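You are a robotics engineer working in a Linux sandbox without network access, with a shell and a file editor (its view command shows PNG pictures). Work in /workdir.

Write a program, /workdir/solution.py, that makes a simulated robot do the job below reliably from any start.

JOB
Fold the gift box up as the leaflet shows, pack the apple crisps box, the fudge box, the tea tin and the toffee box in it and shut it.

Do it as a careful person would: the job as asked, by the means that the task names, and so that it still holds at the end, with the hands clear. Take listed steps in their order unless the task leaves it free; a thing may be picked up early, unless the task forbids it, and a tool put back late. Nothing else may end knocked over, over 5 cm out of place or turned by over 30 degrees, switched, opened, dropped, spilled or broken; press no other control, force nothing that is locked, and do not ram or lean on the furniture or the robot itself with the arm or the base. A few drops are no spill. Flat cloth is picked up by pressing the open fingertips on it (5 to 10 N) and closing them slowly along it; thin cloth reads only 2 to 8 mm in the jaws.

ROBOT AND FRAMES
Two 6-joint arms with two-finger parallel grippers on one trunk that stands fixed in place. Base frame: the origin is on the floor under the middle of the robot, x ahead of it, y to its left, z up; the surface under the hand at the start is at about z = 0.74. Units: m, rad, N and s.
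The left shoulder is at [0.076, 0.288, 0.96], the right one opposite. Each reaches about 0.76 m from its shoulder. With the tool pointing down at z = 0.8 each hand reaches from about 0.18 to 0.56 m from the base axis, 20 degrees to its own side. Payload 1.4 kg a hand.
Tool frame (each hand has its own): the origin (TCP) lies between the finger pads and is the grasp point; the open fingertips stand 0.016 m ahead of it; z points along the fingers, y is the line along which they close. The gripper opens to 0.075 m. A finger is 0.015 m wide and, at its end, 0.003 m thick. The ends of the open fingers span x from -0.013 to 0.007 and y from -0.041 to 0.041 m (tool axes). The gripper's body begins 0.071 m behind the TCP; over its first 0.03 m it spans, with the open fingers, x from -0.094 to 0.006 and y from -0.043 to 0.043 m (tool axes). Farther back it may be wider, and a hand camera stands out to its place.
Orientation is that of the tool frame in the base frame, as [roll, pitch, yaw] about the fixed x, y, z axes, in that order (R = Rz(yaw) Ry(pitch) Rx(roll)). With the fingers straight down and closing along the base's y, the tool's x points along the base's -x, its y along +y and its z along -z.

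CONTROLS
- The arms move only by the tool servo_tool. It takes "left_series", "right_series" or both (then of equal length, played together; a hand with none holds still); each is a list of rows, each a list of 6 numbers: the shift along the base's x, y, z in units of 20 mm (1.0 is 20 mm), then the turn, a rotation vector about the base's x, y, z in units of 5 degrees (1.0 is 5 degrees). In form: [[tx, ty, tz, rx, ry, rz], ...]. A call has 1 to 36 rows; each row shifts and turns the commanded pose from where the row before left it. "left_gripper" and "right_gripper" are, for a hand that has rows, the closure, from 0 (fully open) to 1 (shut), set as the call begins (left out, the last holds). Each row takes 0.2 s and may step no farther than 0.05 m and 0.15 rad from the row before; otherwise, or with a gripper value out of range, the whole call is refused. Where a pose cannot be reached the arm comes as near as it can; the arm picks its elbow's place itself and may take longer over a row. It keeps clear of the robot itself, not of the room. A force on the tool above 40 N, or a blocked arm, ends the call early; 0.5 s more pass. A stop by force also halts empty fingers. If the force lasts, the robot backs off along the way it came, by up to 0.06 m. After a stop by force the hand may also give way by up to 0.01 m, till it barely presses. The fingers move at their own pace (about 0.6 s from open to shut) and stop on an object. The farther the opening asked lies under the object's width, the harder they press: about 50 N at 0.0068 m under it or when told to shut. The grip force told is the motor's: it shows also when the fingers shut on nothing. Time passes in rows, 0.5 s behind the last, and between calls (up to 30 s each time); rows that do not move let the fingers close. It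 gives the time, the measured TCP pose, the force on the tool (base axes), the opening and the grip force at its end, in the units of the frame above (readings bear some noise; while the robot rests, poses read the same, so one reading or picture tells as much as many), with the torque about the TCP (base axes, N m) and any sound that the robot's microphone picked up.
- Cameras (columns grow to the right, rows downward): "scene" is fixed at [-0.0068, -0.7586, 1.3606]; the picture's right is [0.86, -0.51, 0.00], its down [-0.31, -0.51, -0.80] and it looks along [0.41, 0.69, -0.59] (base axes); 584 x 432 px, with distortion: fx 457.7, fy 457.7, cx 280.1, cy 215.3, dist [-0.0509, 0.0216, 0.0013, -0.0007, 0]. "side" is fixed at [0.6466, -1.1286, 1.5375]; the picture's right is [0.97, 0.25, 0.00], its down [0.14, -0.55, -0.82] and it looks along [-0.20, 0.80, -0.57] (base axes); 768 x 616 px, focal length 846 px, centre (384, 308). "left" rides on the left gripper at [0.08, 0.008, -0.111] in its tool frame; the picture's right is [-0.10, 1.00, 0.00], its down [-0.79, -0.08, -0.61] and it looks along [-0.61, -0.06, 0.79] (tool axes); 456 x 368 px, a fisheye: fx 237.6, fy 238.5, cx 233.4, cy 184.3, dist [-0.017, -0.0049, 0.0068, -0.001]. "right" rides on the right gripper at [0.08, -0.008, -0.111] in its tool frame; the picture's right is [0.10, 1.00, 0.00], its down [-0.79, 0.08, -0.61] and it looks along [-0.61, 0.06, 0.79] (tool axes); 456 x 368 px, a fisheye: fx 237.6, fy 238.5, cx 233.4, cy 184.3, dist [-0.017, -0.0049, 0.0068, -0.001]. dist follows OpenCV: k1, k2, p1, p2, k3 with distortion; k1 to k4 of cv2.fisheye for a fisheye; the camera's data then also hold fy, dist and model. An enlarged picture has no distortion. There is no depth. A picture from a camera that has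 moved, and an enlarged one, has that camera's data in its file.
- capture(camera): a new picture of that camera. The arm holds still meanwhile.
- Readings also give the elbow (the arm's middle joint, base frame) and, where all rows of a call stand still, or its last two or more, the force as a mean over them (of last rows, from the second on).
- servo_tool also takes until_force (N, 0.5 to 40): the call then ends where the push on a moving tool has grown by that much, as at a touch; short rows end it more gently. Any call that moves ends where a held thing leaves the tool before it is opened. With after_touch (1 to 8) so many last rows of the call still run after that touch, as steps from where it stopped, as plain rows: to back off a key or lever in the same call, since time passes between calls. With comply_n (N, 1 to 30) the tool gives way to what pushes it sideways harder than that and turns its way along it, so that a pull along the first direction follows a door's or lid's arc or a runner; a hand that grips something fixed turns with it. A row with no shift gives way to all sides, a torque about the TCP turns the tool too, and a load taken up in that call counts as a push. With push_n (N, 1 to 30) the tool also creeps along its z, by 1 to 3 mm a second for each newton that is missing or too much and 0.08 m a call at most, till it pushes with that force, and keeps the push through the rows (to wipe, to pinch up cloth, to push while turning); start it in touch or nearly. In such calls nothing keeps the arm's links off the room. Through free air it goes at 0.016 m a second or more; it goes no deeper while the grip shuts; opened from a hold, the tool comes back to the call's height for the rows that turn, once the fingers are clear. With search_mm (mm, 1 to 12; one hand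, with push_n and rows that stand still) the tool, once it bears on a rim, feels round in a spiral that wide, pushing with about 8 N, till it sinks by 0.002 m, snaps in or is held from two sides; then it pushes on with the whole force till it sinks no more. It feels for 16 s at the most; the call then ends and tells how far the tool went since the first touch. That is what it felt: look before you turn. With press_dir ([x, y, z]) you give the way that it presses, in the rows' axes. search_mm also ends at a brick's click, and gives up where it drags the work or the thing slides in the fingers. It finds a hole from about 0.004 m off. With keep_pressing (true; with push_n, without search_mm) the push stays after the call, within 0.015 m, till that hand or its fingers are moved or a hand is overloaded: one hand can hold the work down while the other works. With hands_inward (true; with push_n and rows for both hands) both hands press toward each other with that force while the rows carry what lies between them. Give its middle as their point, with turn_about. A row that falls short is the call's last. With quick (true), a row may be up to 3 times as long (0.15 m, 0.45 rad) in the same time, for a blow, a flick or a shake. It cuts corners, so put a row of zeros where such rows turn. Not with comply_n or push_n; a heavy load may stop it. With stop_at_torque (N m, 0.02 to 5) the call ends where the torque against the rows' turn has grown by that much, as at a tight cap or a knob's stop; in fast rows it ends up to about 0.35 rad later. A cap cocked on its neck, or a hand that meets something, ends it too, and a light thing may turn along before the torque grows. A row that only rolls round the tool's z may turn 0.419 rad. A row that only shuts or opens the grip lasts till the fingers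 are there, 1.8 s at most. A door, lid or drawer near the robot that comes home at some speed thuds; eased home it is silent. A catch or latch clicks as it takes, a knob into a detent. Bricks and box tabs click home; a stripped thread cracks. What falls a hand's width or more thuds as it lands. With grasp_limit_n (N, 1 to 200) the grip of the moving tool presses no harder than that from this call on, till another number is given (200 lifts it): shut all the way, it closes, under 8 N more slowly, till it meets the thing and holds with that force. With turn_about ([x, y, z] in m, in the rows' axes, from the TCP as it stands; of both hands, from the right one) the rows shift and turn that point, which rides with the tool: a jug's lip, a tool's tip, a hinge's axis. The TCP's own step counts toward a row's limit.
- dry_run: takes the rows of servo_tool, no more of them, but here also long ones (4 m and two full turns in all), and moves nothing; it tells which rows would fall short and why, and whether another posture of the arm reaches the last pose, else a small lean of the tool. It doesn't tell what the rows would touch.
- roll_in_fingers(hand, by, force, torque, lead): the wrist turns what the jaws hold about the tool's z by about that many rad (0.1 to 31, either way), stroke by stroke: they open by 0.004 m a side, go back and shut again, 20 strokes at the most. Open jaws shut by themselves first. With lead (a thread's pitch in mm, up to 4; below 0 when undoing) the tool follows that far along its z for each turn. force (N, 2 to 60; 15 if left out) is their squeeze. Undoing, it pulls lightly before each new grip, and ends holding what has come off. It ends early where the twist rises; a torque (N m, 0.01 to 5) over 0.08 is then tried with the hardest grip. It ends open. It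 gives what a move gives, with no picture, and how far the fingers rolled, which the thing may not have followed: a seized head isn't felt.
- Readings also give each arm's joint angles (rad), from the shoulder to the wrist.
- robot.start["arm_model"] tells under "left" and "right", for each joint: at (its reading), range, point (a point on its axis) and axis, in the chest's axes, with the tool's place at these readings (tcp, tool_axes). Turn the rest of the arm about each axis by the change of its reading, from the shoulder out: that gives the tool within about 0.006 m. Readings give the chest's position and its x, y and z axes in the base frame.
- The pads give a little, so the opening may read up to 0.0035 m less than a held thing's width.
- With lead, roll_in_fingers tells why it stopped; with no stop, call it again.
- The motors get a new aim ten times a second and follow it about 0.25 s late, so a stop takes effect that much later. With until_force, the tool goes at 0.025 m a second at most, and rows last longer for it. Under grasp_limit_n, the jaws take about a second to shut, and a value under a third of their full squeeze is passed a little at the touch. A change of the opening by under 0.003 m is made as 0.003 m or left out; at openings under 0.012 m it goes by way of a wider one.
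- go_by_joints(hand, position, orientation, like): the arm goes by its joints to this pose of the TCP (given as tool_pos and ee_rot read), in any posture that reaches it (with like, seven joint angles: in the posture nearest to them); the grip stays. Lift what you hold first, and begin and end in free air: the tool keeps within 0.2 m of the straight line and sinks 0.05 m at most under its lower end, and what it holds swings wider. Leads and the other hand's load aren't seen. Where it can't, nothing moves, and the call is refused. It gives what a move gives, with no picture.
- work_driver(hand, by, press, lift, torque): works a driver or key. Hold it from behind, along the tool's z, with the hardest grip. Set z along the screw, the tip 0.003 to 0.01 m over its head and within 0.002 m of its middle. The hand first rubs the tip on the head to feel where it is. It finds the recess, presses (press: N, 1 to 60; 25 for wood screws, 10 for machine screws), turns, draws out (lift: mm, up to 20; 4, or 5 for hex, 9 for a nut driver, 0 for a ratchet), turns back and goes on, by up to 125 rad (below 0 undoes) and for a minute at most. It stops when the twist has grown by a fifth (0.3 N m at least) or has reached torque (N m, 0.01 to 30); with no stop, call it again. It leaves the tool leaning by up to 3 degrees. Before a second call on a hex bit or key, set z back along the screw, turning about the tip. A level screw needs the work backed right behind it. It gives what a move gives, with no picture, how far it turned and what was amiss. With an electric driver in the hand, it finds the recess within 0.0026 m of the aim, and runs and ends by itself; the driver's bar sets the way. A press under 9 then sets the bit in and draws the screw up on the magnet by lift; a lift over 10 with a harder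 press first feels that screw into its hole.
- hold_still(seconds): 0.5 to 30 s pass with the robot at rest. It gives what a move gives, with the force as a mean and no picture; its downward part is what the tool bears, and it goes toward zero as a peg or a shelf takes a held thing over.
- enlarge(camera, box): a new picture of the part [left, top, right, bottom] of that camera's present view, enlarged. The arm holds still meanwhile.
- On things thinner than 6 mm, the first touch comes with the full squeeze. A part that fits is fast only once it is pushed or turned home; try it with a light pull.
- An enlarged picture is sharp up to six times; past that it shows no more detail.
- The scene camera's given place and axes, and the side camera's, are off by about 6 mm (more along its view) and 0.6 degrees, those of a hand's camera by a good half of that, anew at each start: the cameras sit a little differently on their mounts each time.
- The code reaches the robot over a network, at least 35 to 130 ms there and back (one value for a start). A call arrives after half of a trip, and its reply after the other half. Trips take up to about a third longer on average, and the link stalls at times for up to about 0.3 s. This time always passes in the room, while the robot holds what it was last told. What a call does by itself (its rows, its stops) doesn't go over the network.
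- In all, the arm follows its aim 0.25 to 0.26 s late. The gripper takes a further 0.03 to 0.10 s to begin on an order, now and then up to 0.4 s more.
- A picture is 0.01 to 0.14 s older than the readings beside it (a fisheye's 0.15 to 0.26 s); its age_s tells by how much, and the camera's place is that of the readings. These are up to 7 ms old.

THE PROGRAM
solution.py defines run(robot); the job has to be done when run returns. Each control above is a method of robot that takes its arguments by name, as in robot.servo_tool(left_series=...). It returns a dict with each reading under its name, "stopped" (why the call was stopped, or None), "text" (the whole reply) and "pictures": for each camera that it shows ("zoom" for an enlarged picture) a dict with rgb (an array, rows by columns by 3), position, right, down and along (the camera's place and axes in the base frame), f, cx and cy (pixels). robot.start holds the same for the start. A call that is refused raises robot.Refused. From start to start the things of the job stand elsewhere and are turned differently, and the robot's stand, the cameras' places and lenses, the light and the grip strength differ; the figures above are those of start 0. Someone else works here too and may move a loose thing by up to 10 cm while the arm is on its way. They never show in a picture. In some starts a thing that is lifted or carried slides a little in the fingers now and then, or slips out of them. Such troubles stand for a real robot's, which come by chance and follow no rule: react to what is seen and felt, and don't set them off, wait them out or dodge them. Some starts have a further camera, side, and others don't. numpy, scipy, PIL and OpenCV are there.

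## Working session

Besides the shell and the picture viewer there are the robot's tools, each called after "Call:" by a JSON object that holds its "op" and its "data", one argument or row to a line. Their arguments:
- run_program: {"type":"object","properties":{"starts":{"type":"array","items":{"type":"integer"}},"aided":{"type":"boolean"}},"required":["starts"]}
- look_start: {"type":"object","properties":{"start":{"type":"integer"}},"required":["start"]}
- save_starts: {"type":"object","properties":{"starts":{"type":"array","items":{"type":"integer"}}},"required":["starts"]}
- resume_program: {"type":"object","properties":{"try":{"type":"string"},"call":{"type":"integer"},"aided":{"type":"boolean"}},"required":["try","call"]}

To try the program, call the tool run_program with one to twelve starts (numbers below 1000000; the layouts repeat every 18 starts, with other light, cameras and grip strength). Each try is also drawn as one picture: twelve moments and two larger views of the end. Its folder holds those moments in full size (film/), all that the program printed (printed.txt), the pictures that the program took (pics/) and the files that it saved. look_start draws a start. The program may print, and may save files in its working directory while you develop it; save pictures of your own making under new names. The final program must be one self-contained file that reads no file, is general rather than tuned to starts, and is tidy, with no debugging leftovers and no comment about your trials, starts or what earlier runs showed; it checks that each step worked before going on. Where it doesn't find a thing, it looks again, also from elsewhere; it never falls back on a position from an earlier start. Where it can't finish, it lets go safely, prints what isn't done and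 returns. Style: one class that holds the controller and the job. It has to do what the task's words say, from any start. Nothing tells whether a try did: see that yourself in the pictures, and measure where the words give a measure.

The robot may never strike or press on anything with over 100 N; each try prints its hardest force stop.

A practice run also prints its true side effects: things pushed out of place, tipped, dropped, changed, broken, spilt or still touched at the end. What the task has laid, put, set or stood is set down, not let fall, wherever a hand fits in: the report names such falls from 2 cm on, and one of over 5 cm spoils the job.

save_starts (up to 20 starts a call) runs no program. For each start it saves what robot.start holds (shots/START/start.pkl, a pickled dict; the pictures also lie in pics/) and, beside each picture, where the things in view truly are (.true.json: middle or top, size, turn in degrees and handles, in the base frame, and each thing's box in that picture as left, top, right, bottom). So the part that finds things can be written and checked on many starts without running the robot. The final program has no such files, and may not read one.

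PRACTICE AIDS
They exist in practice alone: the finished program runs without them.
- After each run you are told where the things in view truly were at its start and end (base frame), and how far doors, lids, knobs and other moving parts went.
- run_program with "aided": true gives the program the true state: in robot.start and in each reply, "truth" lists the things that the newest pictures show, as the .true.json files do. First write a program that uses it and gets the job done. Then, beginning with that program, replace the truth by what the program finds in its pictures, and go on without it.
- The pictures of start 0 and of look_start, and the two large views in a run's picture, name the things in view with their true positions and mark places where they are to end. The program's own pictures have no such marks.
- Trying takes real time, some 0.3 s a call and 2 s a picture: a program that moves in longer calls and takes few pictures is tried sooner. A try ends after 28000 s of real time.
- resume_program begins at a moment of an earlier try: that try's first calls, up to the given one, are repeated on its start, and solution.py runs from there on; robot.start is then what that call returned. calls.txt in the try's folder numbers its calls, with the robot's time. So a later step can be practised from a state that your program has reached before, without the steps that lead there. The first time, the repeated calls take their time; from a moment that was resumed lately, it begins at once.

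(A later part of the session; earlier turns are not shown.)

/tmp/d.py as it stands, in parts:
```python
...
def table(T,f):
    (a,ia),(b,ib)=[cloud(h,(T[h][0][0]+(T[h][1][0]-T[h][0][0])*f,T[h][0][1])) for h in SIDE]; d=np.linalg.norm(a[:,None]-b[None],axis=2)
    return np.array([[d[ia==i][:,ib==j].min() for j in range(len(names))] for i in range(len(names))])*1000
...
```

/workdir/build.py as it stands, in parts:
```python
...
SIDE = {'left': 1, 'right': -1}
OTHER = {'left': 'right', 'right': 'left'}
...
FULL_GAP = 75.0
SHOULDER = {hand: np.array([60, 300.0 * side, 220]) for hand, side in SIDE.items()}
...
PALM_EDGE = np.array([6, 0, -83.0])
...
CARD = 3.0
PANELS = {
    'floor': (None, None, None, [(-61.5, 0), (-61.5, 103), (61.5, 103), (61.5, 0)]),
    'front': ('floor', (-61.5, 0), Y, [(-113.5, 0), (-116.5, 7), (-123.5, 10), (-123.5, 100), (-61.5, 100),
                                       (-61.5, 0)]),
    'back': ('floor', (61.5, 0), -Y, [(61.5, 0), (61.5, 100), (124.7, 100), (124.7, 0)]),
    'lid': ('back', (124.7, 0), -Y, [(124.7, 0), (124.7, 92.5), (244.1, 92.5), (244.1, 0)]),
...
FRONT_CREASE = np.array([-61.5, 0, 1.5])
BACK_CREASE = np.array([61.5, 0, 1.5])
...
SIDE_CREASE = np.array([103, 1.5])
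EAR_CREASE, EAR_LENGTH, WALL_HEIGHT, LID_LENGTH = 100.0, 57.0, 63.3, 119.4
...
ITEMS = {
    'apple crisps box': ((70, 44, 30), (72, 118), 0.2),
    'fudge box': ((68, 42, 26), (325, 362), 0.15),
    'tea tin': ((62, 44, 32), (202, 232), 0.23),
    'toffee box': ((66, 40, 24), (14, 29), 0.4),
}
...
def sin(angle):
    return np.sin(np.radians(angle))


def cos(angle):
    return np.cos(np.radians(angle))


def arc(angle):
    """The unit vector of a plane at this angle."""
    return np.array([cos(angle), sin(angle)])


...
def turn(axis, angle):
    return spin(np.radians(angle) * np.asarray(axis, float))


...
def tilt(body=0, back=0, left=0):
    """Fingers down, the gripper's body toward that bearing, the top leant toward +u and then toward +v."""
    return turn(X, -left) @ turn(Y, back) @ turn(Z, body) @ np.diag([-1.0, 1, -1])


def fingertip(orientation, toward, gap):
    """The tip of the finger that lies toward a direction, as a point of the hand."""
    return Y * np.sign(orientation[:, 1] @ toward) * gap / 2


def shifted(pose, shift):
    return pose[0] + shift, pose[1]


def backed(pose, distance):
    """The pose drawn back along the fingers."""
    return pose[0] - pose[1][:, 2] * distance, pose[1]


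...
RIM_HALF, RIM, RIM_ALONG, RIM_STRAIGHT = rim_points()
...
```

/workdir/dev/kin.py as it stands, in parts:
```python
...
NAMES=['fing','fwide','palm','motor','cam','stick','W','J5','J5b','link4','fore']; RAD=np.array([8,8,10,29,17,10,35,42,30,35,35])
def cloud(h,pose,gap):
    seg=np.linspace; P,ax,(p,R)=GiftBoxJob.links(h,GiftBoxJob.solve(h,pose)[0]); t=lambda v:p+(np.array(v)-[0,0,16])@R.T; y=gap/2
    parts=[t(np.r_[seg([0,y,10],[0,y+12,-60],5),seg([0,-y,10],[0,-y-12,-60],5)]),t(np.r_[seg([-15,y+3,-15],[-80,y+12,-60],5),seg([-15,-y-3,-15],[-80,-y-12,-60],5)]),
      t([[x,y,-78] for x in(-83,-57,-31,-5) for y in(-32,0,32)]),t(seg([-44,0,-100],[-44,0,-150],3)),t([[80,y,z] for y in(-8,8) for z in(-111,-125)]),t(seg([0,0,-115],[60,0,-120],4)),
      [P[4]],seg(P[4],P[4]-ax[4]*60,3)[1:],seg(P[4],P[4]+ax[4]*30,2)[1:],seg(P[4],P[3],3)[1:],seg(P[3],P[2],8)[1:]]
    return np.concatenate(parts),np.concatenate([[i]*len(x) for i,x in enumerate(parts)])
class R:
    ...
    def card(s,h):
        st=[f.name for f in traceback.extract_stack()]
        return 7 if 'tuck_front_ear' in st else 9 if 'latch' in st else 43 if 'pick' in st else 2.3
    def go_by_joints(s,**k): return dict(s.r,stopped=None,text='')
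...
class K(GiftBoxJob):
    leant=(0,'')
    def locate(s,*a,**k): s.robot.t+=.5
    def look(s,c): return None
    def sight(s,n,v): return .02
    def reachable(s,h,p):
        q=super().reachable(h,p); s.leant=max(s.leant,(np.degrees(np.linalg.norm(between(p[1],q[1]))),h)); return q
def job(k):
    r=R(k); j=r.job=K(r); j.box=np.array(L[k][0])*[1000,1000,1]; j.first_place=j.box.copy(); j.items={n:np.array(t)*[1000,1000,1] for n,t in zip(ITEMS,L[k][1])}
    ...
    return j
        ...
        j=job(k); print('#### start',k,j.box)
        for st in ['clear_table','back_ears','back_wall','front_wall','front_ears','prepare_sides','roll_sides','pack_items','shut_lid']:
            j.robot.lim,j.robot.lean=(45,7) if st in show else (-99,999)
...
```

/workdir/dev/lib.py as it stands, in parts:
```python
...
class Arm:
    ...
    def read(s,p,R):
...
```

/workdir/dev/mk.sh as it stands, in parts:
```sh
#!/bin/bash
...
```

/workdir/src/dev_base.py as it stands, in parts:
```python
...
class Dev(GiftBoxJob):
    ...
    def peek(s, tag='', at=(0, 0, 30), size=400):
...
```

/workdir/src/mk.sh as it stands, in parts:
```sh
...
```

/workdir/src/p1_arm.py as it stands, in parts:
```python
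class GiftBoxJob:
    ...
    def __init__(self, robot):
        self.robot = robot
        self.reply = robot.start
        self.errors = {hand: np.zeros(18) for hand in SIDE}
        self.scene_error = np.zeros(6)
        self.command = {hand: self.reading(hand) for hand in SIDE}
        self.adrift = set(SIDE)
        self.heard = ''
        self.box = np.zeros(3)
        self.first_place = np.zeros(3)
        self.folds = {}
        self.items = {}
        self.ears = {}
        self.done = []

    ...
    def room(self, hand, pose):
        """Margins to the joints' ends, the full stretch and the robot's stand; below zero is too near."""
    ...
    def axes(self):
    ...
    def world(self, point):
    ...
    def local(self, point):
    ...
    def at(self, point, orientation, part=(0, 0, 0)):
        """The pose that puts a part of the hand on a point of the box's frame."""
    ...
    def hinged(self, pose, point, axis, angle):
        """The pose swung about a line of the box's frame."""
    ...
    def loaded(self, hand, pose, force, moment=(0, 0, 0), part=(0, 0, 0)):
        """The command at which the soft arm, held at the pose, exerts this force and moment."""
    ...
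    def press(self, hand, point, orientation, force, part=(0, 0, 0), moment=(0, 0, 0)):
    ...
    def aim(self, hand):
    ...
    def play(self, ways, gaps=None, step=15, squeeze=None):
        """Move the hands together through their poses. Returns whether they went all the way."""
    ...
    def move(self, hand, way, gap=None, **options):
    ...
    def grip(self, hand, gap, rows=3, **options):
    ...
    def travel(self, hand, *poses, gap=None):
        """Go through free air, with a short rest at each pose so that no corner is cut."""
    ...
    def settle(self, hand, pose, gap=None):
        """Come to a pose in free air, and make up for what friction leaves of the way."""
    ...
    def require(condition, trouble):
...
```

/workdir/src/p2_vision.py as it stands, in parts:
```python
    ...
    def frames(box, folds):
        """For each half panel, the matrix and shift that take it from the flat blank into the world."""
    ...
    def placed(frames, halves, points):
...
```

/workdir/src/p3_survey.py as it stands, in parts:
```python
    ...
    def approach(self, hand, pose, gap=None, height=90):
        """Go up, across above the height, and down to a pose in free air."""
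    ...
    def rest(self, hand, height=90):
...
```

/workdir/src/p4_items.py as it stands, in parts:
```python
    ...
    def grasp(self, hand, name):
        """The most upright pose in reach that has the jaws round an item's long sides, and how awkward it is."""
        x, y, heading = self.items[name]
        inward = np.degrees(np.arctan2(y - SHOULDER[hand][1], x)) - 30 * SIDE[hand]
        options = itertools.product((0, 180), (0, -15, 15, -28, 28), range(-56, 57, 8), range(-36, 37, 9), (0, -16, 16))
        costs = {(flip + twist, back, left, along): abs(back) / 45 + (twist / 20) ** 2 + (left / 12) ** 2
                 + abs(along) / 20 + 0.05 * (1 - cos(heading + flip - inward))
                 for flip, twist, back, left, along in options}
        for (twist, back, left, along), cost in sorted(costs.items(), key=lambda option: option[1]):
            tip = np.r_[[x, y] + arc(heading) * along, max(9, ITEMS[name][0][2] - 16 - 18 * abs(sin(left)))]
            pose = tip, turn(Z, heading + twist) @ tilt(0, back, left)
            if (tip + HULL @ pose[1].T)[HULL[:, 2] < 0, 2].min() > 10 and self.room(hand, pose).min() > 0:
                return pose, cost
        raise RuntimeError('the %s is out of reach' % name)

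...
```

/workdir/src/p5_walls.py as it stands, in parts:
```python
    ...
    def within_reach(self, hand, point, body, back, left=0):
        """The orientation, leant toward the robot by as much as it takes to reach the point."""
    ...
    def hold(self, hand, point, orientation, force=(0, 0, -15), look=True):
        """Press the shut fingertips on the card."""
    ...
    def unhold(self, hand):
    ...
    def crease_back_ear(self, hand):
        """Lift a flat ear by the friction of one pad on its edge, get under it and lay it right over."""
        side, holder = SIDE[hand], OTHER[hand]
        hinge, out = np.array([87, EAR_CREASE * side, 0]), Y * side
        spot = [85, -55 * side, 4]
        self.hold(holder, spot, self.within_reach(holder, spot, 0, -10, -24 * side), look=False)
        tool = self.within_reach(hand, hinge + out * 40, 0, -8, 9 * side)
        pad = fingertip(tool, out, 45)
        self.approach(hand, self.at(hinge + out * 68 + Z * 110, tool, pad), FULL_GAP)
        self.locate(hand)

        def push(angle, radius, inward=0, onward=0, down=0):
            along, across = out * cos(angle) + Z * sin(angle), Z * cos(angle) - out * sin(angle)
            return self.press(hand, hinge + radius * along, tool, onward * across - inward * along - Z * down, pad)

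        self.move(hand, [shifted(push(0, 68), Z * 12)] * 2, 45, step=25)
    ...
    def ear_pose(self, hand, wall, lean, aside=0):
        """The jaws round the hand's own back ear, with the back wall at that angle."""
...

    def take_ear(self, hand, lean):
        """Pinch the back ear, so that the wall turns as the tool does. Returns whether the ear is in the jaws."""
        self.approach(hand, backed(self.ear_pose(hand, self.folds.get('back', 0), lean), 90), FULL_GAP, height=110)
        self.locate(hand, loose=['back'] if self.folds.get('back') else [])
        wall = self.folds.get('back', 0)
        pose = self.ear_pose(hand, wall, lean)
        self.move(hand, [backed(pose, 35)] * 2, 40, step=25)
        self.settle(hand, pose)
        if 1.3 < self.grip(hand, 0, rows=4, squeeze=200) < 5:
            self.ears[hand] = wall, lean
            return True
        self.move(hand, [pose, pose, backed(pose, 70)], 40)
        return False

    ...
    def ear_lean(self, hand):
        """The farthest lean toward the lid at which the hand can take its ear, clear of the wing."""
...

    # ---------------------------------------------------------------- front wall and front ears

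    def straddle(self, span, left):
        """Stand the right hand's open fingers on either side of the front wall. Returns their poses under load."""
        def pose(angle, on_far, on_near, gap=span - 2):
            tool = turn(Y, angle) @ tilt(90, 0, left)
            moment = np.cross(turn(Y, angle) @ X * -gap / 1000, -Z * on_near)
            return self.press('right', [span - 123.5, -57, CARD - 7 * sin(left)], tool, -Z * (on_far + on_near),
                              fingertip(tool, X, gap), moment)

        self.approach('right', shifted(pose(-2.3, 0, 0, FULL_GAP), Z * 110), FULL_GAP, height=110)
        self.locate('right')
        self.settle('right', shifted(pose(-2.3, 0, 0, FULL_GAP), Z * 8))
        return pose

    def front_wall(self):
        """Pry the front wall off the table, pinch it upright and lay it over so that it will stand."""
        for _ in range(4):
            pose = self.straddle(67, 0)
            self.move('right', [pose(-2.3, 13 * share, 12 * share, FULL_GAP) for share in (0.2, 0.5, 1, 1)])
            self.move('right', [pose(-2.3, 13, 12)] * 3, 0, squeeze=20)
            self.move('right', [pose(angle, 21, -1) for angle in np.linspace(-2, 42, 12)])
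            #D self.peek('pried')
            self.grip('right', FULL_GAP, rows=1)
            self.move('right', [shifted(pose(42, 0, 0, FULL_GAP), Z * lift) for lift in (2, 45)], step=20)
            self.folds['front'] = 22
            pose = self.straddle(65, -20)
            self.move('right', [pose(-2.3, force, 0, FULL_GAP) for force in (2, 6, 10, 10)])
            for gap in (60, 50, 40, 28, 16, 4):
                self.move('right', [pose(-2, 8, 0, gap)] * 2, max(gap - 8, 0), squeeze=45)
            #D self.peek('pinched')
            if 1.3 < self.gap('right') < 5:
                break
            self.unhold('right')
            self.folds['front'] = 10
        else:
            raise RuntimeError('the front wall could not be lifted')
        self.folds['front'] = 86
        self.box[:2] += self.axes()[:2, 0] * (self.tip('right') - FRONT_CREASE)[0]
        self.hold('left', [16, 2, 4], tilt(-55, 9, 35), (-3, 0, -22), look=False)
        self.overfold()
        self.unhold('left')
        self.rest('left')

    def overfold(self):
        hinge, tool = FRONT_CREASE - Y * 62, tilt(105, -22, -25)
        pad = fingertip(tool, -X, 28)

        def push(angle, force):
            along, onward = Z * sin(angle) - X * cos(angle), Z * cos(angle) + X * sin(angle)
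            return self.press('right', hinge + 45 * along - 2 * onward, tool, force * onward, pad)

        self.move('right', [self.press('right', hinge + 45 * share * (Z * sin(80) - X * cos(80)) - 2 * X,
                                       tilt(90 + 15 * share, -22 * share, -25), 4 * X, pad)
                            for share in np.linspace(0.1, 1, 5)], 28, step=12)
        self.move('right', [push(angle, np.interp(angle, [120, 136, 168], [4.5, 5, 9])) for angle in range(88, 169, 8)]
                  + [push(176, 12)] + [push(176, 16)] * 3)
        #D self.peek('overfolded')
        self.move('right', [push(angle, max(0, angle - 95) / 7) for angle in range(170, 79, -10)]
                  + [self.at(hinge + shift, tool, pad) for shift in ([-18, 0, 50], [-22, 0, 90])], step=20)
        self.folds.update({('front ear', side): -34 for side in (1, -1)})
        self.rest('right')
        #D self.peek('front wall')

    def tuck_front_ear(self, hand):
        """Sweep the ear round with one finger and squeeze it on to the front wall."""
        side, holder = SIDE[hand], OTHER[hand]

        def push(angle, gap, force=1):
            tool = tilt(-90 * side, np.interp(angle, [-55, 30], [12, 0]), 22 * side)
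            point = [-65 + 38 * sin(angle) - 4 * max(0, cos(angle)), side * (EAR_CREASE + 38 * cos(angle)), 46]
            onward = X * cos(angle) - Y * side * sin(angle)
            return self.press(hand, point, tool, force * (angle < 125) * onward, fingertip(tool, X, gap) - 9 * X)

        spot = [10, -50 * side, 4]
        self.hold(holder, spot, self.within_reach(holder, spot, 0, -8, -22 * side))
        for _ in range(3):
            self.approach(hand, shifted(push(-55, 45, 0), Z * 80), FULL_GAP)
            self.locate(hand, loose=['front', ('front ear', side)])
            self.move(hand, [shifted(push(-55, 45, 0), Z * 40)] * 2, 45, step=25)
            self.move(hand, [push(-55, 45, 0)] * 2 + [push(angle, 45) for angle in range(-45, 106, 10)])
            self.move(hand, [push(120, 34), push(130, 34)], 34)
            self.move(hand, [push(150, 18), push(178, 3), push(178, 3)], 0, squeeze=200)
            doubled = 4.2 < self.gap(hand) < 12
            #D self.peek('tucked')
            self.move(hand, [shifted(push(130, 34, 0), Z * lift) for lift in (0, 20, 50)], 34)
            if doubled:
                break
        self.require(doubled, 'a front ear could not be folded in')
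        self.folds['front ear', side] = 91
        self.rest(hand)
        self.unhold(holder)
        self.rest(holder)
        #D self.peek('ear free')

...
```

```bash
cd /workdir && python3 - <<'E'
def sub(f,a,b):
    s=open(f).read(); assert s.count(a)==1,(f,a,s.count(a)); open(f,'w').write(s.replace(a,b))
def swap(f,a,b,new):
    s=open(f).read(); i=s.index(a); j=s.index(b) if b else len(s); open(f,'w').write(s[:i]+new+s[j:])
sub('src/p4_items.py',"max(9, ITEMS[name][0][2] - 16 - 18 * abs(sin(left)))]","max(4, ITEMS[name][0][2] - 16 - 9 * min(cost, 1))]")
f='src/p5_walls.py'
sub(f,"""        spot = [85, -55 * side, 4]
        self.hold(holder, spot, self.within_reach(holder, spot, 0, -10, -24 * side), look=False)
        tool = self.within_reach(hand, hinge + out * 40, 0, -8, 9 * side)""","""        spot = [85, -48 * side, 4]
        self.hold(holder, spot, self.within_reach(holder, spot, 0, -10, -21 * side), look=False)
        tool = self.within_reach(hand, hinge + out * 40, 0, -8, 10 * side)""")
swap(f,"    def take_ear(","    # ---------------------------------------------------------------- front wall",'''    def ear_lean(self, hand, most):
        """The farthest lean toward the lid at which the hand can take its ear, clear of the wing."""
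        wall = self.folds.get('back', 0)
        lean = min(most, 42 - 0.85 * wall)
        while lean > -30 and self.room(hand, self.ear_pose(hand, wall, lean)).min() < 0.02:
            lean -= 3
        return lean

    def take_ear(self, hand, most=24):
        """Pinch the back ear, so that the wall turns as the tool does. Returns whether the ear is in the jaws."""
        pose = self.ear_pose(hand, self.folds.get('back', 0), self.ear_lean(hand, most))
        self.approach(hand, backed(pose, 100), FULL_GAP, height=135)
        self.locate(hand, loose=['back'] if self.folds.get('back') else [])
        wall, lean = self.folds.get('back', 0), self.ear_lean(hand, most)
        pose = self.ear_pose(hand, wall, lean)
        self.move(hand, [backed(pose, 70)] + [backed(pose, 35)] * 2, 46, step=25)
        self.settle(hand, pose)
        if 1.3 < self.grip(hand, 0, rows=4, squeeze=200) < 5:
            self.ears[hand] = wall, lean
            return True
        self.move(hand, [pose, pose, backed(pose, 70)], 46)
        return False

    def swing(self, hand, goal, place=None, press=2):
        """Turn the back wall by the pinched ear, and then slide the box to another place."""
        (start, lean), origin, way = self.ears[hand], self.box, []

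        def pose(wall, force):
            held = self.ear_pose(hand, wall, lean + start - wall)
            moment = np.clip(wall / 60, 0, 0.25) - force * (BACK_CREASE - self.local(held[0]))[0] / 1000
            return self.loaded(hand, held, -Z * force, -Y * moment * (goal >= start and force < 5))

        way += [pose(wall, 2) for wall in np.linspace(start, goal, int(abs(goal - start) / 6) + 2)]
        if place is not None:
            shift = place - origin
            for share in np.linspace(0, 1, int(max(np.linalg.norm(shift[:2]) / 13, abs(shift[2]) / 3)) + 2):
                self.box = origin + shift * share
                way.append(pose(goal, 1))
        self.require(self.move(hand, way + [pose(goal, press)] * 2), 'the back wall did not turn')
        self.ears[hand], self.folds['back'] = (goal, lean + start - goal), goal
        self.require(self.gap(hand) > 1.3, 'the back ear slipped out of the fingers')

    def leave_ear(self, hand):
        del self.ears[hand]
        pose = self.pose(hand)
        self.move(hand, [pose] * 2, step=20)
        self.grip(hand, 26, rows=1)
        self.move(hand, [shifted(backed(pose, 40), Z * 10), shifted(backed(pose, 80), Z * 40)], step=25)

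    def stand_back_ear(self, hand):
        for _ in range(3):
            self.crease_back_ear(hand)
            if self.take_ear(hand, -8):
                return
        raise RuntimeError('a back ear could not be lifted')

    def back_ears(self):
        """Stand both back ears up, and by the first of them pull the blank straight in front of the robot."""
        def strain(hand):
            return max(np.linalg.norm((self.world([87, v * SIDE[hand], 0]) - SHOULDER[who])[:2])
                       for who, v in ((hand, 150), (OTHER[hand], -50)))

        first = min(SIDE, key=strain)
        self.stand_back_ear(first)
        self.swing(first, 0, np.array([self.first_place[0] - 15, 0, 0]), press=1)
        self.leave_ear(first)
        self.locate(first)
        self.rest(first)
        self.stand_back_ear(OTHER[first])
        self.leave_ear(OTHER[first])

    def hand_over(self, hand):
        """Take the back wall by this hand's ear, and free the other hand."""
        self.require(self.take_ear(hand) or self.take_ear(hand), 'a back ear was missed')
        if OTHER[hand] in self.ears:
            self.leave_ear(OTHER[hand])

    def raise_wall(self, hand, place, press=2):
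        """Bring the back wall upright by its ears, hand over hand. Returns the hand that holds it.

        As the lid rises it clears the leaflet, and the box moves out from the robot to its place."""
        for _ in range(6):
            self.hand_over(hand)
            wall, lean = self.ears[hand]
            top = min(93, wall + lean + 44)
            if wall < 30:
                self.swing(hand, min(top, 36), np.minimum(place, [self.first_place[0] + 105, 0, 0]))
            self.swing(hand, top, place if top > 55 else None, press if top == 93 else 2)
            #D self.peek('stroke')
            if top == 93:
                return hand
            hand = OTHER[hand]
        raise RuntimeError('the back wall could not be raised')

    def back_wall(self):
        """Crease the back wall, so that it stays half up."""
        x = min(self.first_place[0] + 160, 424)
        hand = 'left' if self.tip('left')[1] < -self.tip('right')[1] else 'right'
        for _ in range(2):
            hand = self.raise_wall(hand, np.array([x, -10, np.interp(x, [390, 424], [-10, -20])]))
            self.rest(OTHER[hand], height=130)
            self.swing(hand, 56)
            self.leave_ear(hand)
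            self.folds['back'] = 44
            self.locate(hand, loose=['back'])
            if self.folds['back'] > 35:
                return self.rest(hand, height=130)
        raise RuntimeError('the back wall did not stay up')

''')
swap(f,"    def straddle(","    def overfold(",'''    def straddle(self, span, left):
        """Open the right hand over the front wall. Returns its poses under load, one finger on either side."""
        def pose(angle, on_far, on_near, gap=span - 2):
            tool = turn(Y, angle) @ tilt(90, 0, left)
            moment = np.cross(turn(Y, angle) @ X * -gap / 1000, -Z * on_near)
            return self.press('right', [span - 123.5, -57, CARD - 7 * sin(left)], tool, -Z * (on_far + on_near),
                              fingertip(tool, X, gap), moment)

        self.approach('right', shifted(pose(-2.3, 0, 0, FULL_GAP), Z * 110), FULL_GAP, height=110)
        self.locate('right', loose=['front'] if 'front' in self.folds else [])
        return pose

    def pry(self):
        """Bite the front wall's edge against the floor and rock the hand, so that the wall comes off the table."""
        pose = self.straddle(67, 0)
        self.settle('right', shifted(pose(-2.3, 0, 0, FULL_GAP), Z * 8))
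        self.move('right', [pose(-2.3, 13 * share, 12 * share, FULL_GAP) for share in (0.2, 0.5, 1, 1)])
        self.move('right', [pose(-2.3, 13, 12)] * 3, 0, squeeze=20)
        self.move('right', [pose(angle, 21, -1) for angle in np.linspace(-2, 44, 12)])
        #D self.peek('pried')
        self.grip('right', FULL_GAP, rows=1)
        self.move('right', [shifted(pose(44, 0, 0, FULL_GAP), Z * lift) for lift in (2, 45)], step=20)
        self.folds['front'] = 24

    def front_wall(self):
        """Pry the front wall off the table, pinch it upright and lay it over so that it will stand."""
        for attempt in range(6):
            self.pry()
            pose = self.straddle(65, -20)
            if self.folds['front'] < 23 - 2 * attempt:
                continue
            self.settle('right', shifted(pose(-2.3, 0, 0, FULL_GAP), Z * 8))
            self.move('right', [pose(-2.3, force, 0, FULL_GAP) for force in (3, 10, 17, 17)])
            for gap in (58, 46, 32, 18, 4):
                self.move('right', [pose(-2, 6 + gap / 5, 0, gap)] * 2, max(gap - 8, 0), squeeze=45)
            #D self.peek('pinched')
            if 1.3 < self.gap('right') < 5:
                break
            self.unhold('right')
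        else:
            raise RuntimeError('the front wall could not be lifted')
        self.folds['front'] = 86
        self.box[:2] += self.axes()[:2, 0] * (self.tip('right') - FRONT_CREASE)[0]
        self.hold('left', [16, 2, 4], tilt(-55, 9, 35), (-3, 0, -22), look=False)
        self.overfold()
        self.unhold('left')

''')
swap(f,"    def tuck_front_ear(",None,'''    def tuck_front_ear(self, hand):
        """Sweep the ear round with one finger and squeeze it on to the front wall."""
        side = SIDE[hand]

        def push(angle, gap, force=1):
            tool = tilt(-90 * side, np.interp(angle, [-55, 30], [12, 0]), 22 * side)
            point = [-65 + 38 * sin(angle) - 4 * max(0, cos(angle)), side * (EAR_CREASE + 38 * cos(angle)), 46]
            onward = X * cos(angle) - Y * side * sin(angle)
            return self.press(hand, point, tool, force * (angle < 125) * onward, fingertip(tool, X, gap) - 9 * X)

        for _ in range(3):
            self.approach(hand, shifted(push(-55, 45, 0), Z * 80), FULL_GAP, height=120)
            self.locate(hand, loose=[('front ear', side)])
            self.move(hand, [shifted(push(-55, 45, 0), Z * 40)] * 2, 45, step=25)
            self.move(hand, [push(-55, 45, 0)] * 2 + [push(angle, 45) for angle in range(-45, 106, 10)])
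            self.move(hand, [push(120, 34), push(130, 34)], 34)
            self.move(hand, [push(150, 18), push(178, 3), push(178, 3)], 0, squeeze=200)
            doubled = 3.4 < self.gap(hand) < 12
            #D self.peek('tucked')
            self.move(hand, [shifted(push(130, 34, 0), Z * lift) for lift in (0, 20, 50)], 34)
            if doubled:
                self.folds['front ear', side] = 91
                return
        raise RuntimeError('a front ear could not be folded in')
''')
E
cat > src/p6_sides.py <<'E'

    # ---------------------------------------------------------------- the side walls

    def abreast(self, hand, point, lean, finger=0, force=(0, 0), moment=0, u=-20, back=-18):
        """A loaded pose at the hand's own side of the box. Point and force are given as (outward, up)."""
        side = SIDE[hand]
        return self.press(hand, [u, point[0] * side, point[1]], tilt(0, back, lean * side),
                          [0, force[0] * side, force[1]], (6, finger * side, 0), X * moment * side)

    def follow(self, holder):
        """Let the box's place go with the hand that holds it."""
        tip = self.pose(holder)[0]
        if self.anchor is not None:
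            self.box = self.box + np.r_[(tip - self.anchor)[:2], 0]
        self.anchor = tip

    def lift_side(self, hand):
        """While the other hand tips the box, get a finger under the side panel, lift it and pinch it."""
        side, holder = SIDE[hand], OTHER[hand]
        held = self.pose(holder)

        def tipped(angle):
            return self.loaded(holder, self.hinged(held, [0, -105 * side, 0], X * side, angle), -Z * 10,
                               X * side * angle * 0.02)

        def under(angle, force):
            point = SIDE_CREASE + 130.5 * arc(angle) + 2 * arc(angle - 90) - 20 * arc(36)
            return self.abreast(hand, point, 54, 28, force * arc(angle + 90))

        self.approach(hand, self.abreast(hand, [215, 130], 20), FULL_GAP, height=110)
        self.locate(hand)
        self.anchor = held[0]
        ready = self.abreast(hand, [258, 12], 54, 28)
        self.travel(hand, shifted(ready, Z * 40), gap=56)
        self.play({holder: [tipped(angle) for angle in (0, 3, 6, 7, 7)], hand: [shifted(ready, Z * 20), ready]})
        self.move(hand, [self.abreast(hand, [217, 12], 54, 28)], step=12)
        #D self.peek('under')
        self.play({holder: [tipped(angle) for angle in range(6, -1, -1)],
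                   hand: [under(angle, (angle - 12) / 7) for angle in np.linspace(13, 20, 7)]})
        self.move(hand, [under(angle, 1.4) for angle in (24, 28, 32, 36)])
        self.follow(holder)
        #D self.peek('side up')
        self.move(hand, [self.at_ridge(hand, 36, 36, out, finger) for out, finger in ((30, 11), (-1, 4), (-1, 0))],
                  20, step=12)
        return 1.3 < self.grip(hand, 0, squeeze=200) < 5

    def at_ridge(self, hand, outer, inner, out, finger=0, force=(0, 0), moment=0):
        """The jaws round the inner wall, their tips near the ridge; both walls' slopes are given."""
        point = SIDE_CREASE + WALL_HEIGHT * arc(outer) + out * arc(inner)
        return self.abreast(hand, point, 90 - inner, finger, force, moment)

    def crease_side(self, hand):
        """Kink a side panel at its ridge and raise its outer wall, so that both will give way there later."""
        for _ in range(3):
            if self.lift_side(hand):
                break
            self.move(hand, [self.at_ridge(hand, 36, 36, 100)], 56, step=20)
        else:
            raise RuntimeError('a side panel could not be lifted')
        kink = ((32, 50, 1), (26, 62, 2), (20, 72, 3), (14, 82, 3), (8, 90, 3), (3, 96, 4), (0, 103, 6),
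                (0, 113, 8), (0, 113, 8))
        self.move(hand, [self.at_ridge(hand, outer, inner, 1.5, 0, (0, -force), 0.3) for outer, inner, force in kink],
                  step=12)
        #D self.peek('kinked')
        self.move(hand, [self.at_ridge(hand, 3, 101, 2, 0, (0, -2))]
                  + [self.at_ridge(hand, outer, np.interp(outer, [10, 90], [92, 106]), 2, 0,
                                   2.5 * min(1, outer / 25) * arc(outer + 90)) for outer in (*range(10, 91, 10), 92, 92)])
        #D self.peek('raised')
        self.move(hand, [self.at_ridge(hand, outer, inner, 2) for outer, inner in ((80, 106), (65, 104), (50, 100))])
        self.follow(OTHER[hand])
        self.move(hand, [self.at_ridge(hand, 50, 100, out) for out in (2, 85)], 37, step=20)
        self.folds.update({('outer', SIDE[hand]): 42, ('ridge', SIDE[hand]): 47})
        #D self.peek('side free')

    def prepare_sides(self):
        """With the back wall held upright, each hand in turn folds its front ear in and creases its side panel."""
        holder = self.raise_wall('left', np.array([415.0, 0, 0]), press=10)
        for hand in OTHER[holder], holder:
            if hand == holder:
                self.hand_over(OTHER[hand])
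                self.swing(OTHER[hand], 93, press=10)
            self.tuck_front_ear(hand)
            self.crease_side(hand)

    def clamp_ears(self, hand):
        """Pinch both ears of one side together, while the other hand brings the two walls upright."""
        side, helper = SIDE[hand], OTHER[hand]
        tool = tilt(0, -30)
        point = np.array([-0.5, EAR_CREASE * side, 13])
        self.approach(hand, backed(self.at(point, tool), 130), FULL_GAP, height=135)
        self.locate(hand, loose=['front'])
        self.move(hand, [backed(self.at(point, tool), 65)] * 2, 30, step=25)
        self.settle(hand, self.at(point, tool))
        self.require(self.grip(hand, 0, rows=5, squeeze=14) > 1.3, 'the ears of a side were missed')
        self.move(hand, [self.press(hand, point, tool, -Z * 5)] * 2)
        #D self.peek('clamped')
        del self.ears[helper]
        self.move(helper, [self.at(self.tip(helper), tilt(0, -36))] * 2, step=20)
        self.grip(helper, 22, rows=1)
        front = np.clip(self.folds['front'], 78, 90)
        u, z = 32 * arc(front) + 34 * arc(front + 90)
        ear = self.at(FRONT_CREASE + [-u, -EAR_CREASE * side, z], tilt(0, -32))
        self.move(helper, [ear] * 2, step=12)
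        self.grip(helper, 0, squeeze=200)
        self.move(helper, [self.loaded(helper, self.hinged(ear, FRONT_CREASE, Y, angle), -Z * force, Y * moment)
                           for angle, force, moment in [(46 - front / 2, 4, 0.2), (92 - front, 6, 0.45)]
                           + [(94 - front, 8, 0.7)] * 3])
        self.grip(hand, 0, rows=2, squeeze=200)
        self.move(hand, [self.press(hand, self.tip(hand), tool, -Z * 10)] * 2)
        ear = self.hinged(ear, FRONT_CREASE, Y, 92 - front)
        self.move(helper, [ear] * 2, step=20)
        self.move(helper, [ear, ear, shifted(ear, Z * 100)], 22, step=25)
        self.folds.update(front=90, back=90)
        #D self.peek('walls upright')

    def roll_side(self, hand):
        """Raise the outer wall with one finger while the other rolls the inner wall down into the box."""
        def raising(outer, radius, lean, gap, force=0, away=(0, 0)):
            point = SIDE_CREASE + radius * arc(outer) + 2 * arc(outer - 90) + away
            return self.abreast(hand, point, lean, gap / 2, force * arc(outer + 90), u=-12, back=-20)

        self.approach(hand, self.abreast(hand, [200, 170], 20), FULL_GAP, height=135)
        self.locate(hand, loose=[('outer', SIDE[hand])])
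        self.anchor = self.pose(OTHER[hand])[0]
        self.travel(hand, raising(35, 55, 50, 58, 0, (75, 60)), gap=58)
        self.move(hand, [raising(35, 55, 50, 58, 0, (70, 0))] * 2, step=25)
        self.move(hand, [raising(35, 55, 50, 58, 1), raising(45, 55, 50, 58, 2)], step=12)
        #D self.peek('funnel')
        for outer, radius, lean, gap in ((60, 55, 42, 50), (75, 54, 35, 45), (90, 50, 32, 42)):
            self.move(hand, [raising(outer, radius, lean, gap, 3)] * 2, gap, step=12)
        self.follow(OTHER[hand])
        #D self.peek('outer up')
        for inner, radius, lean, force in ((110, 28, 30, 4), (130, 35, 22, 3.5), (150, 43, 10, 3), (162, 46, 2, 1)):
            point = [96.2, 64.8] + radius * arc(90 + inner) + 2.5 * arc(inner)
            gap = (104.5 - point[0]) / cos(lean)
            self.move(hand, [self.abreast(hand, point, lean, -gap / 2, (0, -force), u=-12, back=-20)] * 2, gap)
        self.follow(OTHER[hand])
        #D self.peek('rolled')

    def latch_side(self, hand):
        """Squeeze the rolled wall and press its ridge down with the palm. Returns whether the tabs clicked."""
        inward, tool = -Y * SIDE[hand], tilt(0, -47)
        point = np.array([28, 99.7 * SIDE[hand], 24])
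        palm = point + tool @ PALM_EDGE
        self.move(hand, [self.at(point + inward * 7, tool)] * 2)
        self.move(hand, [self.at(point + inward * 3, tool)] + [self.at(point, tool)] * 5, 8.4)
        heard = self.heard
        #D self.peek('squeezed')
        for force, height in ((5, 69), (9, 68), (13, 67), (16, 66)):
            if 'click' not in heard:
                pose = self.press(hand, [*palm[:2], height], tilt(0, -47 - 0.6 * max(0, force - 10)),
                                  [1, 0, -force], PALM_EDGE)
                self.move(hand, [pose] * 3)
                heard += self.heard
        self.move(hand, [self.at(point, tool)] * 3)
        self.grip(hand, 30, rows=2)
        #D self.peek('latched %s' % heard.count('click'))
        return 'click' in heard

    def close_side(self, hand):
        side = SIDE[hand]
        for _ in range(3):
            self.roll_side(hand)
            if self.latch_side(hand):
                self.folds.update({('outer', side): 90, ('ridge', side): 82, ('inner', side): 98})
                return
            self.move(hand, [shifted(self.aim(hand), [-20, 0, 110])], FULL_GAP, step=20)
        raise RuntimeError('the tabs of a side wall did not click')

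    def let_go(self, hand):
        pose = self.at(self.tip(hand), tilt(0, -30))
        self.move(hand, [pose] * 2)
        self.move(hand, [pose, pose, shifted(pose, [-10, 0, 110])], 30, step=25)

    def roll_sides(self):
        """Close one side while the ears of the other are clamped, then hold that wall and close the second."""
        first = next(iter(self.ears))
        second = OTHER[first]
        self.clamp_ears(second)
        self.close_side(first)
        tool, point = tilt(0, -30), np.array([-2, 99.7 * SIDE[first], 22])
        self.move(first, [self.at(point + Z * 8, tool)] + [self.at(point, tool)] * 2)
        self.require(6 < self.grip(first, 0, rows=4, squeeze=200) < 13, 'a side wall did not stay rolled')
        self.move(first, [self.press(first, self.tip(first), tool, -Z * 8)] * 2)
        self.let_go(second)
        self.close_side(second)
        for hand in second, first:
            self.let_go(hand)
        #D self.peek('tray')
E
sed -i 's/        self.ears = {}/        self.ears = {}\n        self.anchor = None/' src/p1_arm.py
sed -i "s/'front_wall','front_ears','prepare_sides'/'front_wall','prepare_sides'/; s/9 if 'latch' in st/9 if 'roll_sides' in st/" dev/kin.py
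sed -i 's/    def locate(s,\*a,\*\*k): s.robot.t+=.5/    def locate(s,*a,**k): s.robot.t+=.5/' dev/kin.py
bash src/mk.sh "'survey'" ; python3 dev/kin.py 16,10 back_ears,back_wall,front_wall,prepare_sides,roll_sides 2>&1 | grep -v "^  lid" | cut -c1-150 | head -70
```

```text
#### start 16 [248.  49.  21.]
  leant 15 left back_ears:921 stand_back_ear:909 crease_back_ear:826 hold:813
  arms (31, 'J5', 'J5', 29) back_ears:921 stand_back_ear:909 crease_back_ear:844
  arms (35, 'J5', 'J5', 0) back_ears:921 stand_back_ear:909 crease_back_ear:846
  leant 13 right back_ears:926 stand_back_ear:909 crease_back_ear:826 hold:813
== back_ears 83 t=193 [233.   0.   0.]
== back_wall 103 t=235 [408. -10. -15.]
  arms (44, 'palm', 'palm', 12) front_wall:1012 hold:813
  arms (42, 'palm', 'fwide', 4) front_wall:1013 overfold:1024
== front_wall 125 t=295 [397.  -7. -15.]
  leant 13 left prepare_sides:1136 raise_wall:940 hand_over:931 take_ear:869 approach:642
  arms (28, 'J5', 'J5', 12) prepare_sides:1142 crease_side:1124
  arms (31, 'J5', 'J5', 0) prepare_sides:1142 crease_side:1128
  leant 8 left prepare_sides:1142 crease_side:1114 lift_side:1094
  leant 8 left prepare_sides:1142 crease_side:1114 lift_side:1097
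  arms (39, 'J5', 'J5', 14) prepare_sides:1142 crease_side:1121
  arms (25, 'J5', 'J5', 13) prepare_sides:1142 crease_side:1124
  arms (28, 'J5', 'J5', 0) prepare_sides:1142 crease_side:1128
== prepare_sides 182 t=421 [349.   1.   0.]
  room -0.06 roll_sides:1238 clamp_ears:1152 settle:388
  leant 8 right roll_sides:1238 clamp_ears:1152 settle:388
  leant 8 right roll_sides:1238 clamp_ears:1154
  leant 22 left roll_sides:1238 clamp_ears:1157
  leant 17 left roll_sides:1238 clamp_ears:1162
  leant 14 left roll_sides:1238 clamp_ears:1164
  leant 12 right roll_sides:1238 clamp_ears:1168
  leant 12 left roll_sides:1238 clamp_ears:1170
  leant 12 left roll_sides:1238 clamp_ears:1171
  room -0.04 roll_sides:1239 close_side:1223 latch_side:1204
  room -0.06 roll_sides:1241
  leant 22 right roll_sides:1244 let_go:1231
  room -0.06 roll_sides:1244 let_go:1232
  leant 22 right roll_sides:1244 let_go:1232
  room -0.04 roll_sides:1245 close_side:1223 latch_side:1204
  leant 15 left roll_sides:1247 let_go:1231
  room -0.04 roll_sides:1247 let_go:1232
  leant 15 left roll_sides:1247 let_go:1232
== roll_sides 235 t=498 [349.   1.   0.]
#### start 10 [ 450. -113.    1.]
  leant 10 left back_ears:921 stand_back_ear:909 crease_back_ear:844
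  leant 11 left back_ears:921 stand_back_ear:909 crease_back_ear:846
== back_ears 83 t=211 [435.   0.   0.]
== back_wall 111 t=263 [424. -10. -20.]
  leant 24 left front_wall:1012 hold:808 approach:642
  arms (44, 'fore', 'J5', 17) front_wall:1012 hold:813
  leant 24 left front_wall:1012 hold:813
  arms (44, 'palm', 'fing', 4) front_wall:1013 overfold:1024
  leant 13 left front_wall:1014 unhold:817
== front_wall 133 t=319 [415.  -7. -20.]
  leant 32 left prepare_sides:1136 raise_wall:940 hand_over:931 take_ear:869 approach:642
  arms (29, 'J5', 'J5', 12) prepare_sides:1142 crease_side:1124
  arms (32, 'J5', 'J5', 0) prepare_sides:1142 crease_side:1128
  leant 8 left prepare_sides:1142 crease_side:1114 lift_side:1094
  leant 8 left prepare_sides:1142 crease_side:1114 lift_side:1097
  arms (41, 'J5', 'J5', 14) prepare_sides:1142 crease_side:1121
  arms (25, 'J5', 'J5', 12) prepare_sides:1142 crease_side:1124
  arms (28, 'J5', 'J5', 0) prepare_sides:1142 crease_side:1128
== prepare_sides 190 t=445 [348.   1.   0.]
  room -0.06 roll_sides:1238 clamp_ears:1152 settle:388
  leant 8 right roll_sides:1238 clamp_ears:1152 settle:388
  leant 8 right roll_sides:1238 clamp_ears:1154
  leant 22 left roll_sides:1238 clamp_ears:1157
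  leant 17 left roll_sides:1238 clamp_ears:1162
  leant 14 left roll_sides:1238 clamp_ears:1164
  leant 12 right roll_sides:1238 clamp_ears:1168
  leant 12 left roll_sides:1238 clamp_ears:1170
  leant 12 left roll_sides:1238 clamp_ears:1171
  room -0.06 roll_sides:1241
  leant 23 right roll_sides:1244 let_go:1231
  room -0.06 roll_sides:1244 let_go:1232
```

```bash
cd /workdir && python3 - <<'E'
def sub(f,a,b):
    s=open(f).read(); assert s.count(a)==1,(f,a,s.count(a)); open(f,'w').write(s.replace(a,b))
f='src/p5_walls.py'
sub(f,"""        spot = [85, -48 * side, 4]
        self.hold(holder, spot, self.within_reach(holder, spot, 0, -10, -21 * side), look=False)""","""        spot = [85, -49 * side, 4]
        self.hold(holder, spot, self.within_reach(holder, spot, 0, -10, -22 * side), look=False)""")
sub(f,"""            return self.press(hand, hinge + radius * along, tool, onward * across - inward * along - Z * down, pad)
""","""            return self.press(hand, hinge + radius * along, turn(X, -side * max(0, angle - 100) / 12) @ tool,
                              onward * across - inward * along - Z * down, pad)
""")
sub('src/p6_sides.py',"np.interp(outer, [10, 90], [92, 106])","np.interp(outer, [10, 90], [92, 99])")
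sub('src/p6_sides.py',"((80, 106), (65, 104), (50, 100))","((80, 101), (65, 103), (50, 100))")
f='dev/kin.py'
sub(f,"    def look(s,c): return None\n","    def look(s,c): return None\n    def follow(s,h): pass\n    def loaded(s,h,p,*a,**k): return super().loaded(h,p,*a,**k) if 'L' in sys.argv else s.reachable(h,p)\n")
E
bash src/mk.sh "'survey'" ; python3 dev/kin.py 16,10 back_ears,back_wall,front_wall,prepare_sides,roll_sides 2>&1 | cut -c1-150 | head -70
```

```text
#### start 16 [248.  49.  21.]
  leant 18 left back_ears:922 stand_back_ear:910 crease_back_ear:826 hold:813
== back_ears 83 t=190 [233.   0.   0.]
== back_wall 103 t=232 [408. -10. -15.]
  arms (44, 'palm', 'fwide', 11) front_wall:1014 overfold:1028
== front_wall 125 t=283 [409. -10. -15.]
  leant 22 left prepare_sides:1137 raise_wall:941 hand_over:932 take_ear:870 approach:642
  lid (-12, 'left', 'J5', 13) prepare_sides:1143 crease_side:1122
  arms (33, 'J5', 'J5', 12) prepare_sides:1143 crease_side:1125
  lid (-12, 'left', 'J5', 0) prepare_sides:1143 crease_side:1125
  arms (39, 'J5', 'J5', 0) prepare_sides:1143 crease_side:1129
  lid (-11, 'left', 'J5', 3) prepare_sides:1143 crease_side:1129
  lid (-10, 'left', 'J5', 0) prepare_sides:1143 crease_side:1131
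  lid (-12, 'right', 'J5', 13) prepare_sides:1143 crease_side:1122
  arms (32, 'J5', 'J5', 12) prepare_sides:1143 crease_side:1125
  lid (-12, 'right', 'J5', 0) prepare_sides:1143 crease_side:1125
  arms (38, 'J5', 'J5', 0) prepare_sides:1143 crease_side:1129
  lid (-11, 'right', 'J5', 3) prepare_sides:1143 crease_side:1129
  lid (-10, 'right', 'J5', 0) prepare_sides:1143 crease_side:1131
== prepare_sides 182 t=408 [415.   0.   0.]
  lid (1, 'left', 'J5', 1) roll_sides:1240 close_side:1223 roll_side:1196
  lid (-1, 'left', 'J5', 0) roll_sides:1240 close_side:1223 roll_side:1196
  lid (1, 'right', 'J5', 1) roll_sides:1246 close_side:1223 roll_side:1196
  lid (-1, 'right', 'J5', 0) roll_sides:1246 close_side:1223 roll_side:1196
  lid (0, 'right', 'J5', 2) roll_sides:1248 let_go:1232
  lid (0, 'right', 'J5', 0) roll_sides:1248 let_go:1233
== roll_sides 235 t=481 [415.   0.   0.]
#### start 10 [ 450. -113.    1.]
  leant 7 left back_ears:922 stand_back_ear:910 crease_back_ear:845
  leant 8 left back_ears:922 stand_back_ear:910 crease_back_ear:847
== back_ears 83 t=205 [435.   0.   0.]
== back_wall 111 t=257 [424. -10. -20.]
  leant 22 left front_wall:1013 hold:808 approach:642
  leant 21 left front_wall:1013 hold:813
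  arms (44, 'palm', 'fwide', 11) front_wall:1014 overfold:1028
  leant 17 left front_wall:1015 unhold:817
== front_wall 133 t=306 [425. -10. -20.]
  leant 14 left prepare_sides:1137 raise_wall:941 hand_over:932 take_ear:870 approach:642
  lid (-12, 'left', 'J5', 13) prepare_sides:1143 crease_side:1122
  arms (34, 'J5', 'J5', 12) prepare_sides:1143 crease_side:1125
  lid (-12, 'left', 'J5', 0) prepare_sides:1143 crease_side:1125
  arms (40, 'J5', 'J5', 0) prepare_sides:1143 crease_side:1129
  lid (-11, 'left', 'J5', 3) prepare_sides:1143 crease_side:1129
  lid (-10, 'left', 'J5', 0) prepare_sides:1143 crease_side:1131
  lid (-12, 'right', 'J5', 13) prepare_sides:1143 crease_side:1122
  arms (32, 'J5', 'J5', 12) prepare_sides:1143 crease_side:1125
  lid (-12, 'right', 'J5', 0) prepare_sides:1143 crease_side:1125
  arms (38, 'J5', 'J5', 0) prepare_sides:1143 crease_side:1129
  lid (-11, 'right', 'J5', 3) prepare_sides:1143 crease_side:1129
  lid (-10, 'right', 'J5', 0) prepare_sides:1143 crease_side:1131
== prepare_sides 190 t=431 [415.   0.   0.]
  lid (1, 'left', 'J5', 1) roll_sides:1240 close_side:1223 roll_side:1196
  lid (-1, 'left', 'J5', 0) roll_sides:1240 close_side:1223 roll_side:1196
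  lid (1, 'right', 'J5', 1) roll_sides:1246 close_side:1223 roll_side:1196
  lid (-1, 'right', 'J5', 0) roll_sides:1246 close_side:1223 roll_side:1196
  lid (0, 'right', 'J5', 2) roll_sides:1248 let_go:1232
  lid (0, 'right', 'J5', 0) roll_sides:1248 let_go:1233
== roll_sides 243 t=504 [415.   0.   0.]
```

```bash
cd /workdir && cat > dev/q1.py <<'E'
import sys; sys.path[:0]=['/workdir','/workdir/dev']
from kin import *
def clear(pl,pr,gl=3,gr=3):
    (a,ia),(b,ib)=cloud('left',pl,gl),cloud('right',pr,gr); d=np.linalg.norm(a[:,None]-b[None],axis=2)-RAD[ia][:,None]-RAD[ib][None]; x,y=np.unravel_index(d.argmin(),d.shape); return round(d.min()),NAMES[ia[x]],NAMES[ib[y]]
def lid(j,h,p,g=3):
    pts=j.placed(j.frames(j.box,j.folds),RIM_HALF,RIM)[np.isin(RIM_HALF%len(PANELS),[3,4,5])]; a,ia=cloud(h,p,g); d=np.linalg.norm(a[:,None]-pts[None],axis=2).min(1)-RAD[ia]; return round(d.min()),NAMES[ia[d.argmin()]]
if __name__=='__main__':
    j=job(3); j.folds={'back':92}
    for x in (400,415,430):
      j.box=np.array([x,0,0.])
      for u,back in ((-20,-18),(-24,-20),(-20,-25),(-12,-28),(-20,-30)):
        out=[]
        for hl in (-33,-44):
            H=j.ear_pose('left',92,hl)
            for o,i in ((0,113),(92,99),(92,106)):
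                p=j.abreast('right',SIDE_CREASE+WALL_HEIGHT*arc(o),90-i,u=u,back=back); out.append(clear(H,p)[0])
        print(x,u,back,out,[lid(j,'right',j.abreast('right',SIDE_CREASE+WALL_HEIGHT*arc(o),90-i,u=u,back=back))[0] for o,i in ((0,113),(92,99))],'room %.2f %.2f'%(j.room('left',j.ear_pose('left',92,-44)).min(),j.room('right',j.at([u,-258,12],tilt(0,back,-54))).min()))
E
python3 dev/q1.py
```

```text
400 -20 -18 [61, 26, 0, 67, 39, 14] [-7, -1] room 0.32 0.27
400 -24 -20 [59, 25, -1, 63, 34, 9] [4, 10] room 0.32 0.21
400 -20 -25 [58, 26, 0, 59, 31, 5] [18, 23] room 0.32 0.18
400 -12 -28 [59, 28, 2, 59, 31, 5] [20, 21] room 0.32 0.20
400 -20 -30 [61, 30, 5, 57, 29, 2] [35, 32] room 0.32 0.12
415 -20 -18 [62, 28, 2, 69, 41, 16] [-7, -1] room 0.42 0.37
415 -24 -20 [61, 27, 1, 65, 36, 11] [4, 9] room 0.42 0.31
415 -20 -25 [60, 29, 2, 61, 33, 7] [17, 23] room 0.42 0.28
415 -12 -28 [61, 30, 4, 61, 34, 8] [19, 21] room 0.42 0.30
415 -20 -30 [63, 32, 8, 59, 31, 5] [35, 32] room 0.42 0.22
430 -20 -18 [64, 30, 4, 71, 43, 19] [-8, -1] room 0.52 0.47
430 -24 -20 [63, 29, 3, 67, 39, 13] [3, 9] room 0.52 0.41
430 -20 -25 [62, 31, 5, 63, 35, 9] [16, 22] room 0.52 0.38
430 -12 -28 [63, 32, 6, 63, 36, 10] [19, 21] room 0.52 0.40
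430 -20 -30 [65, 34, 10, 61, 33, 7] [34, 32] room 0.52 0.32
```

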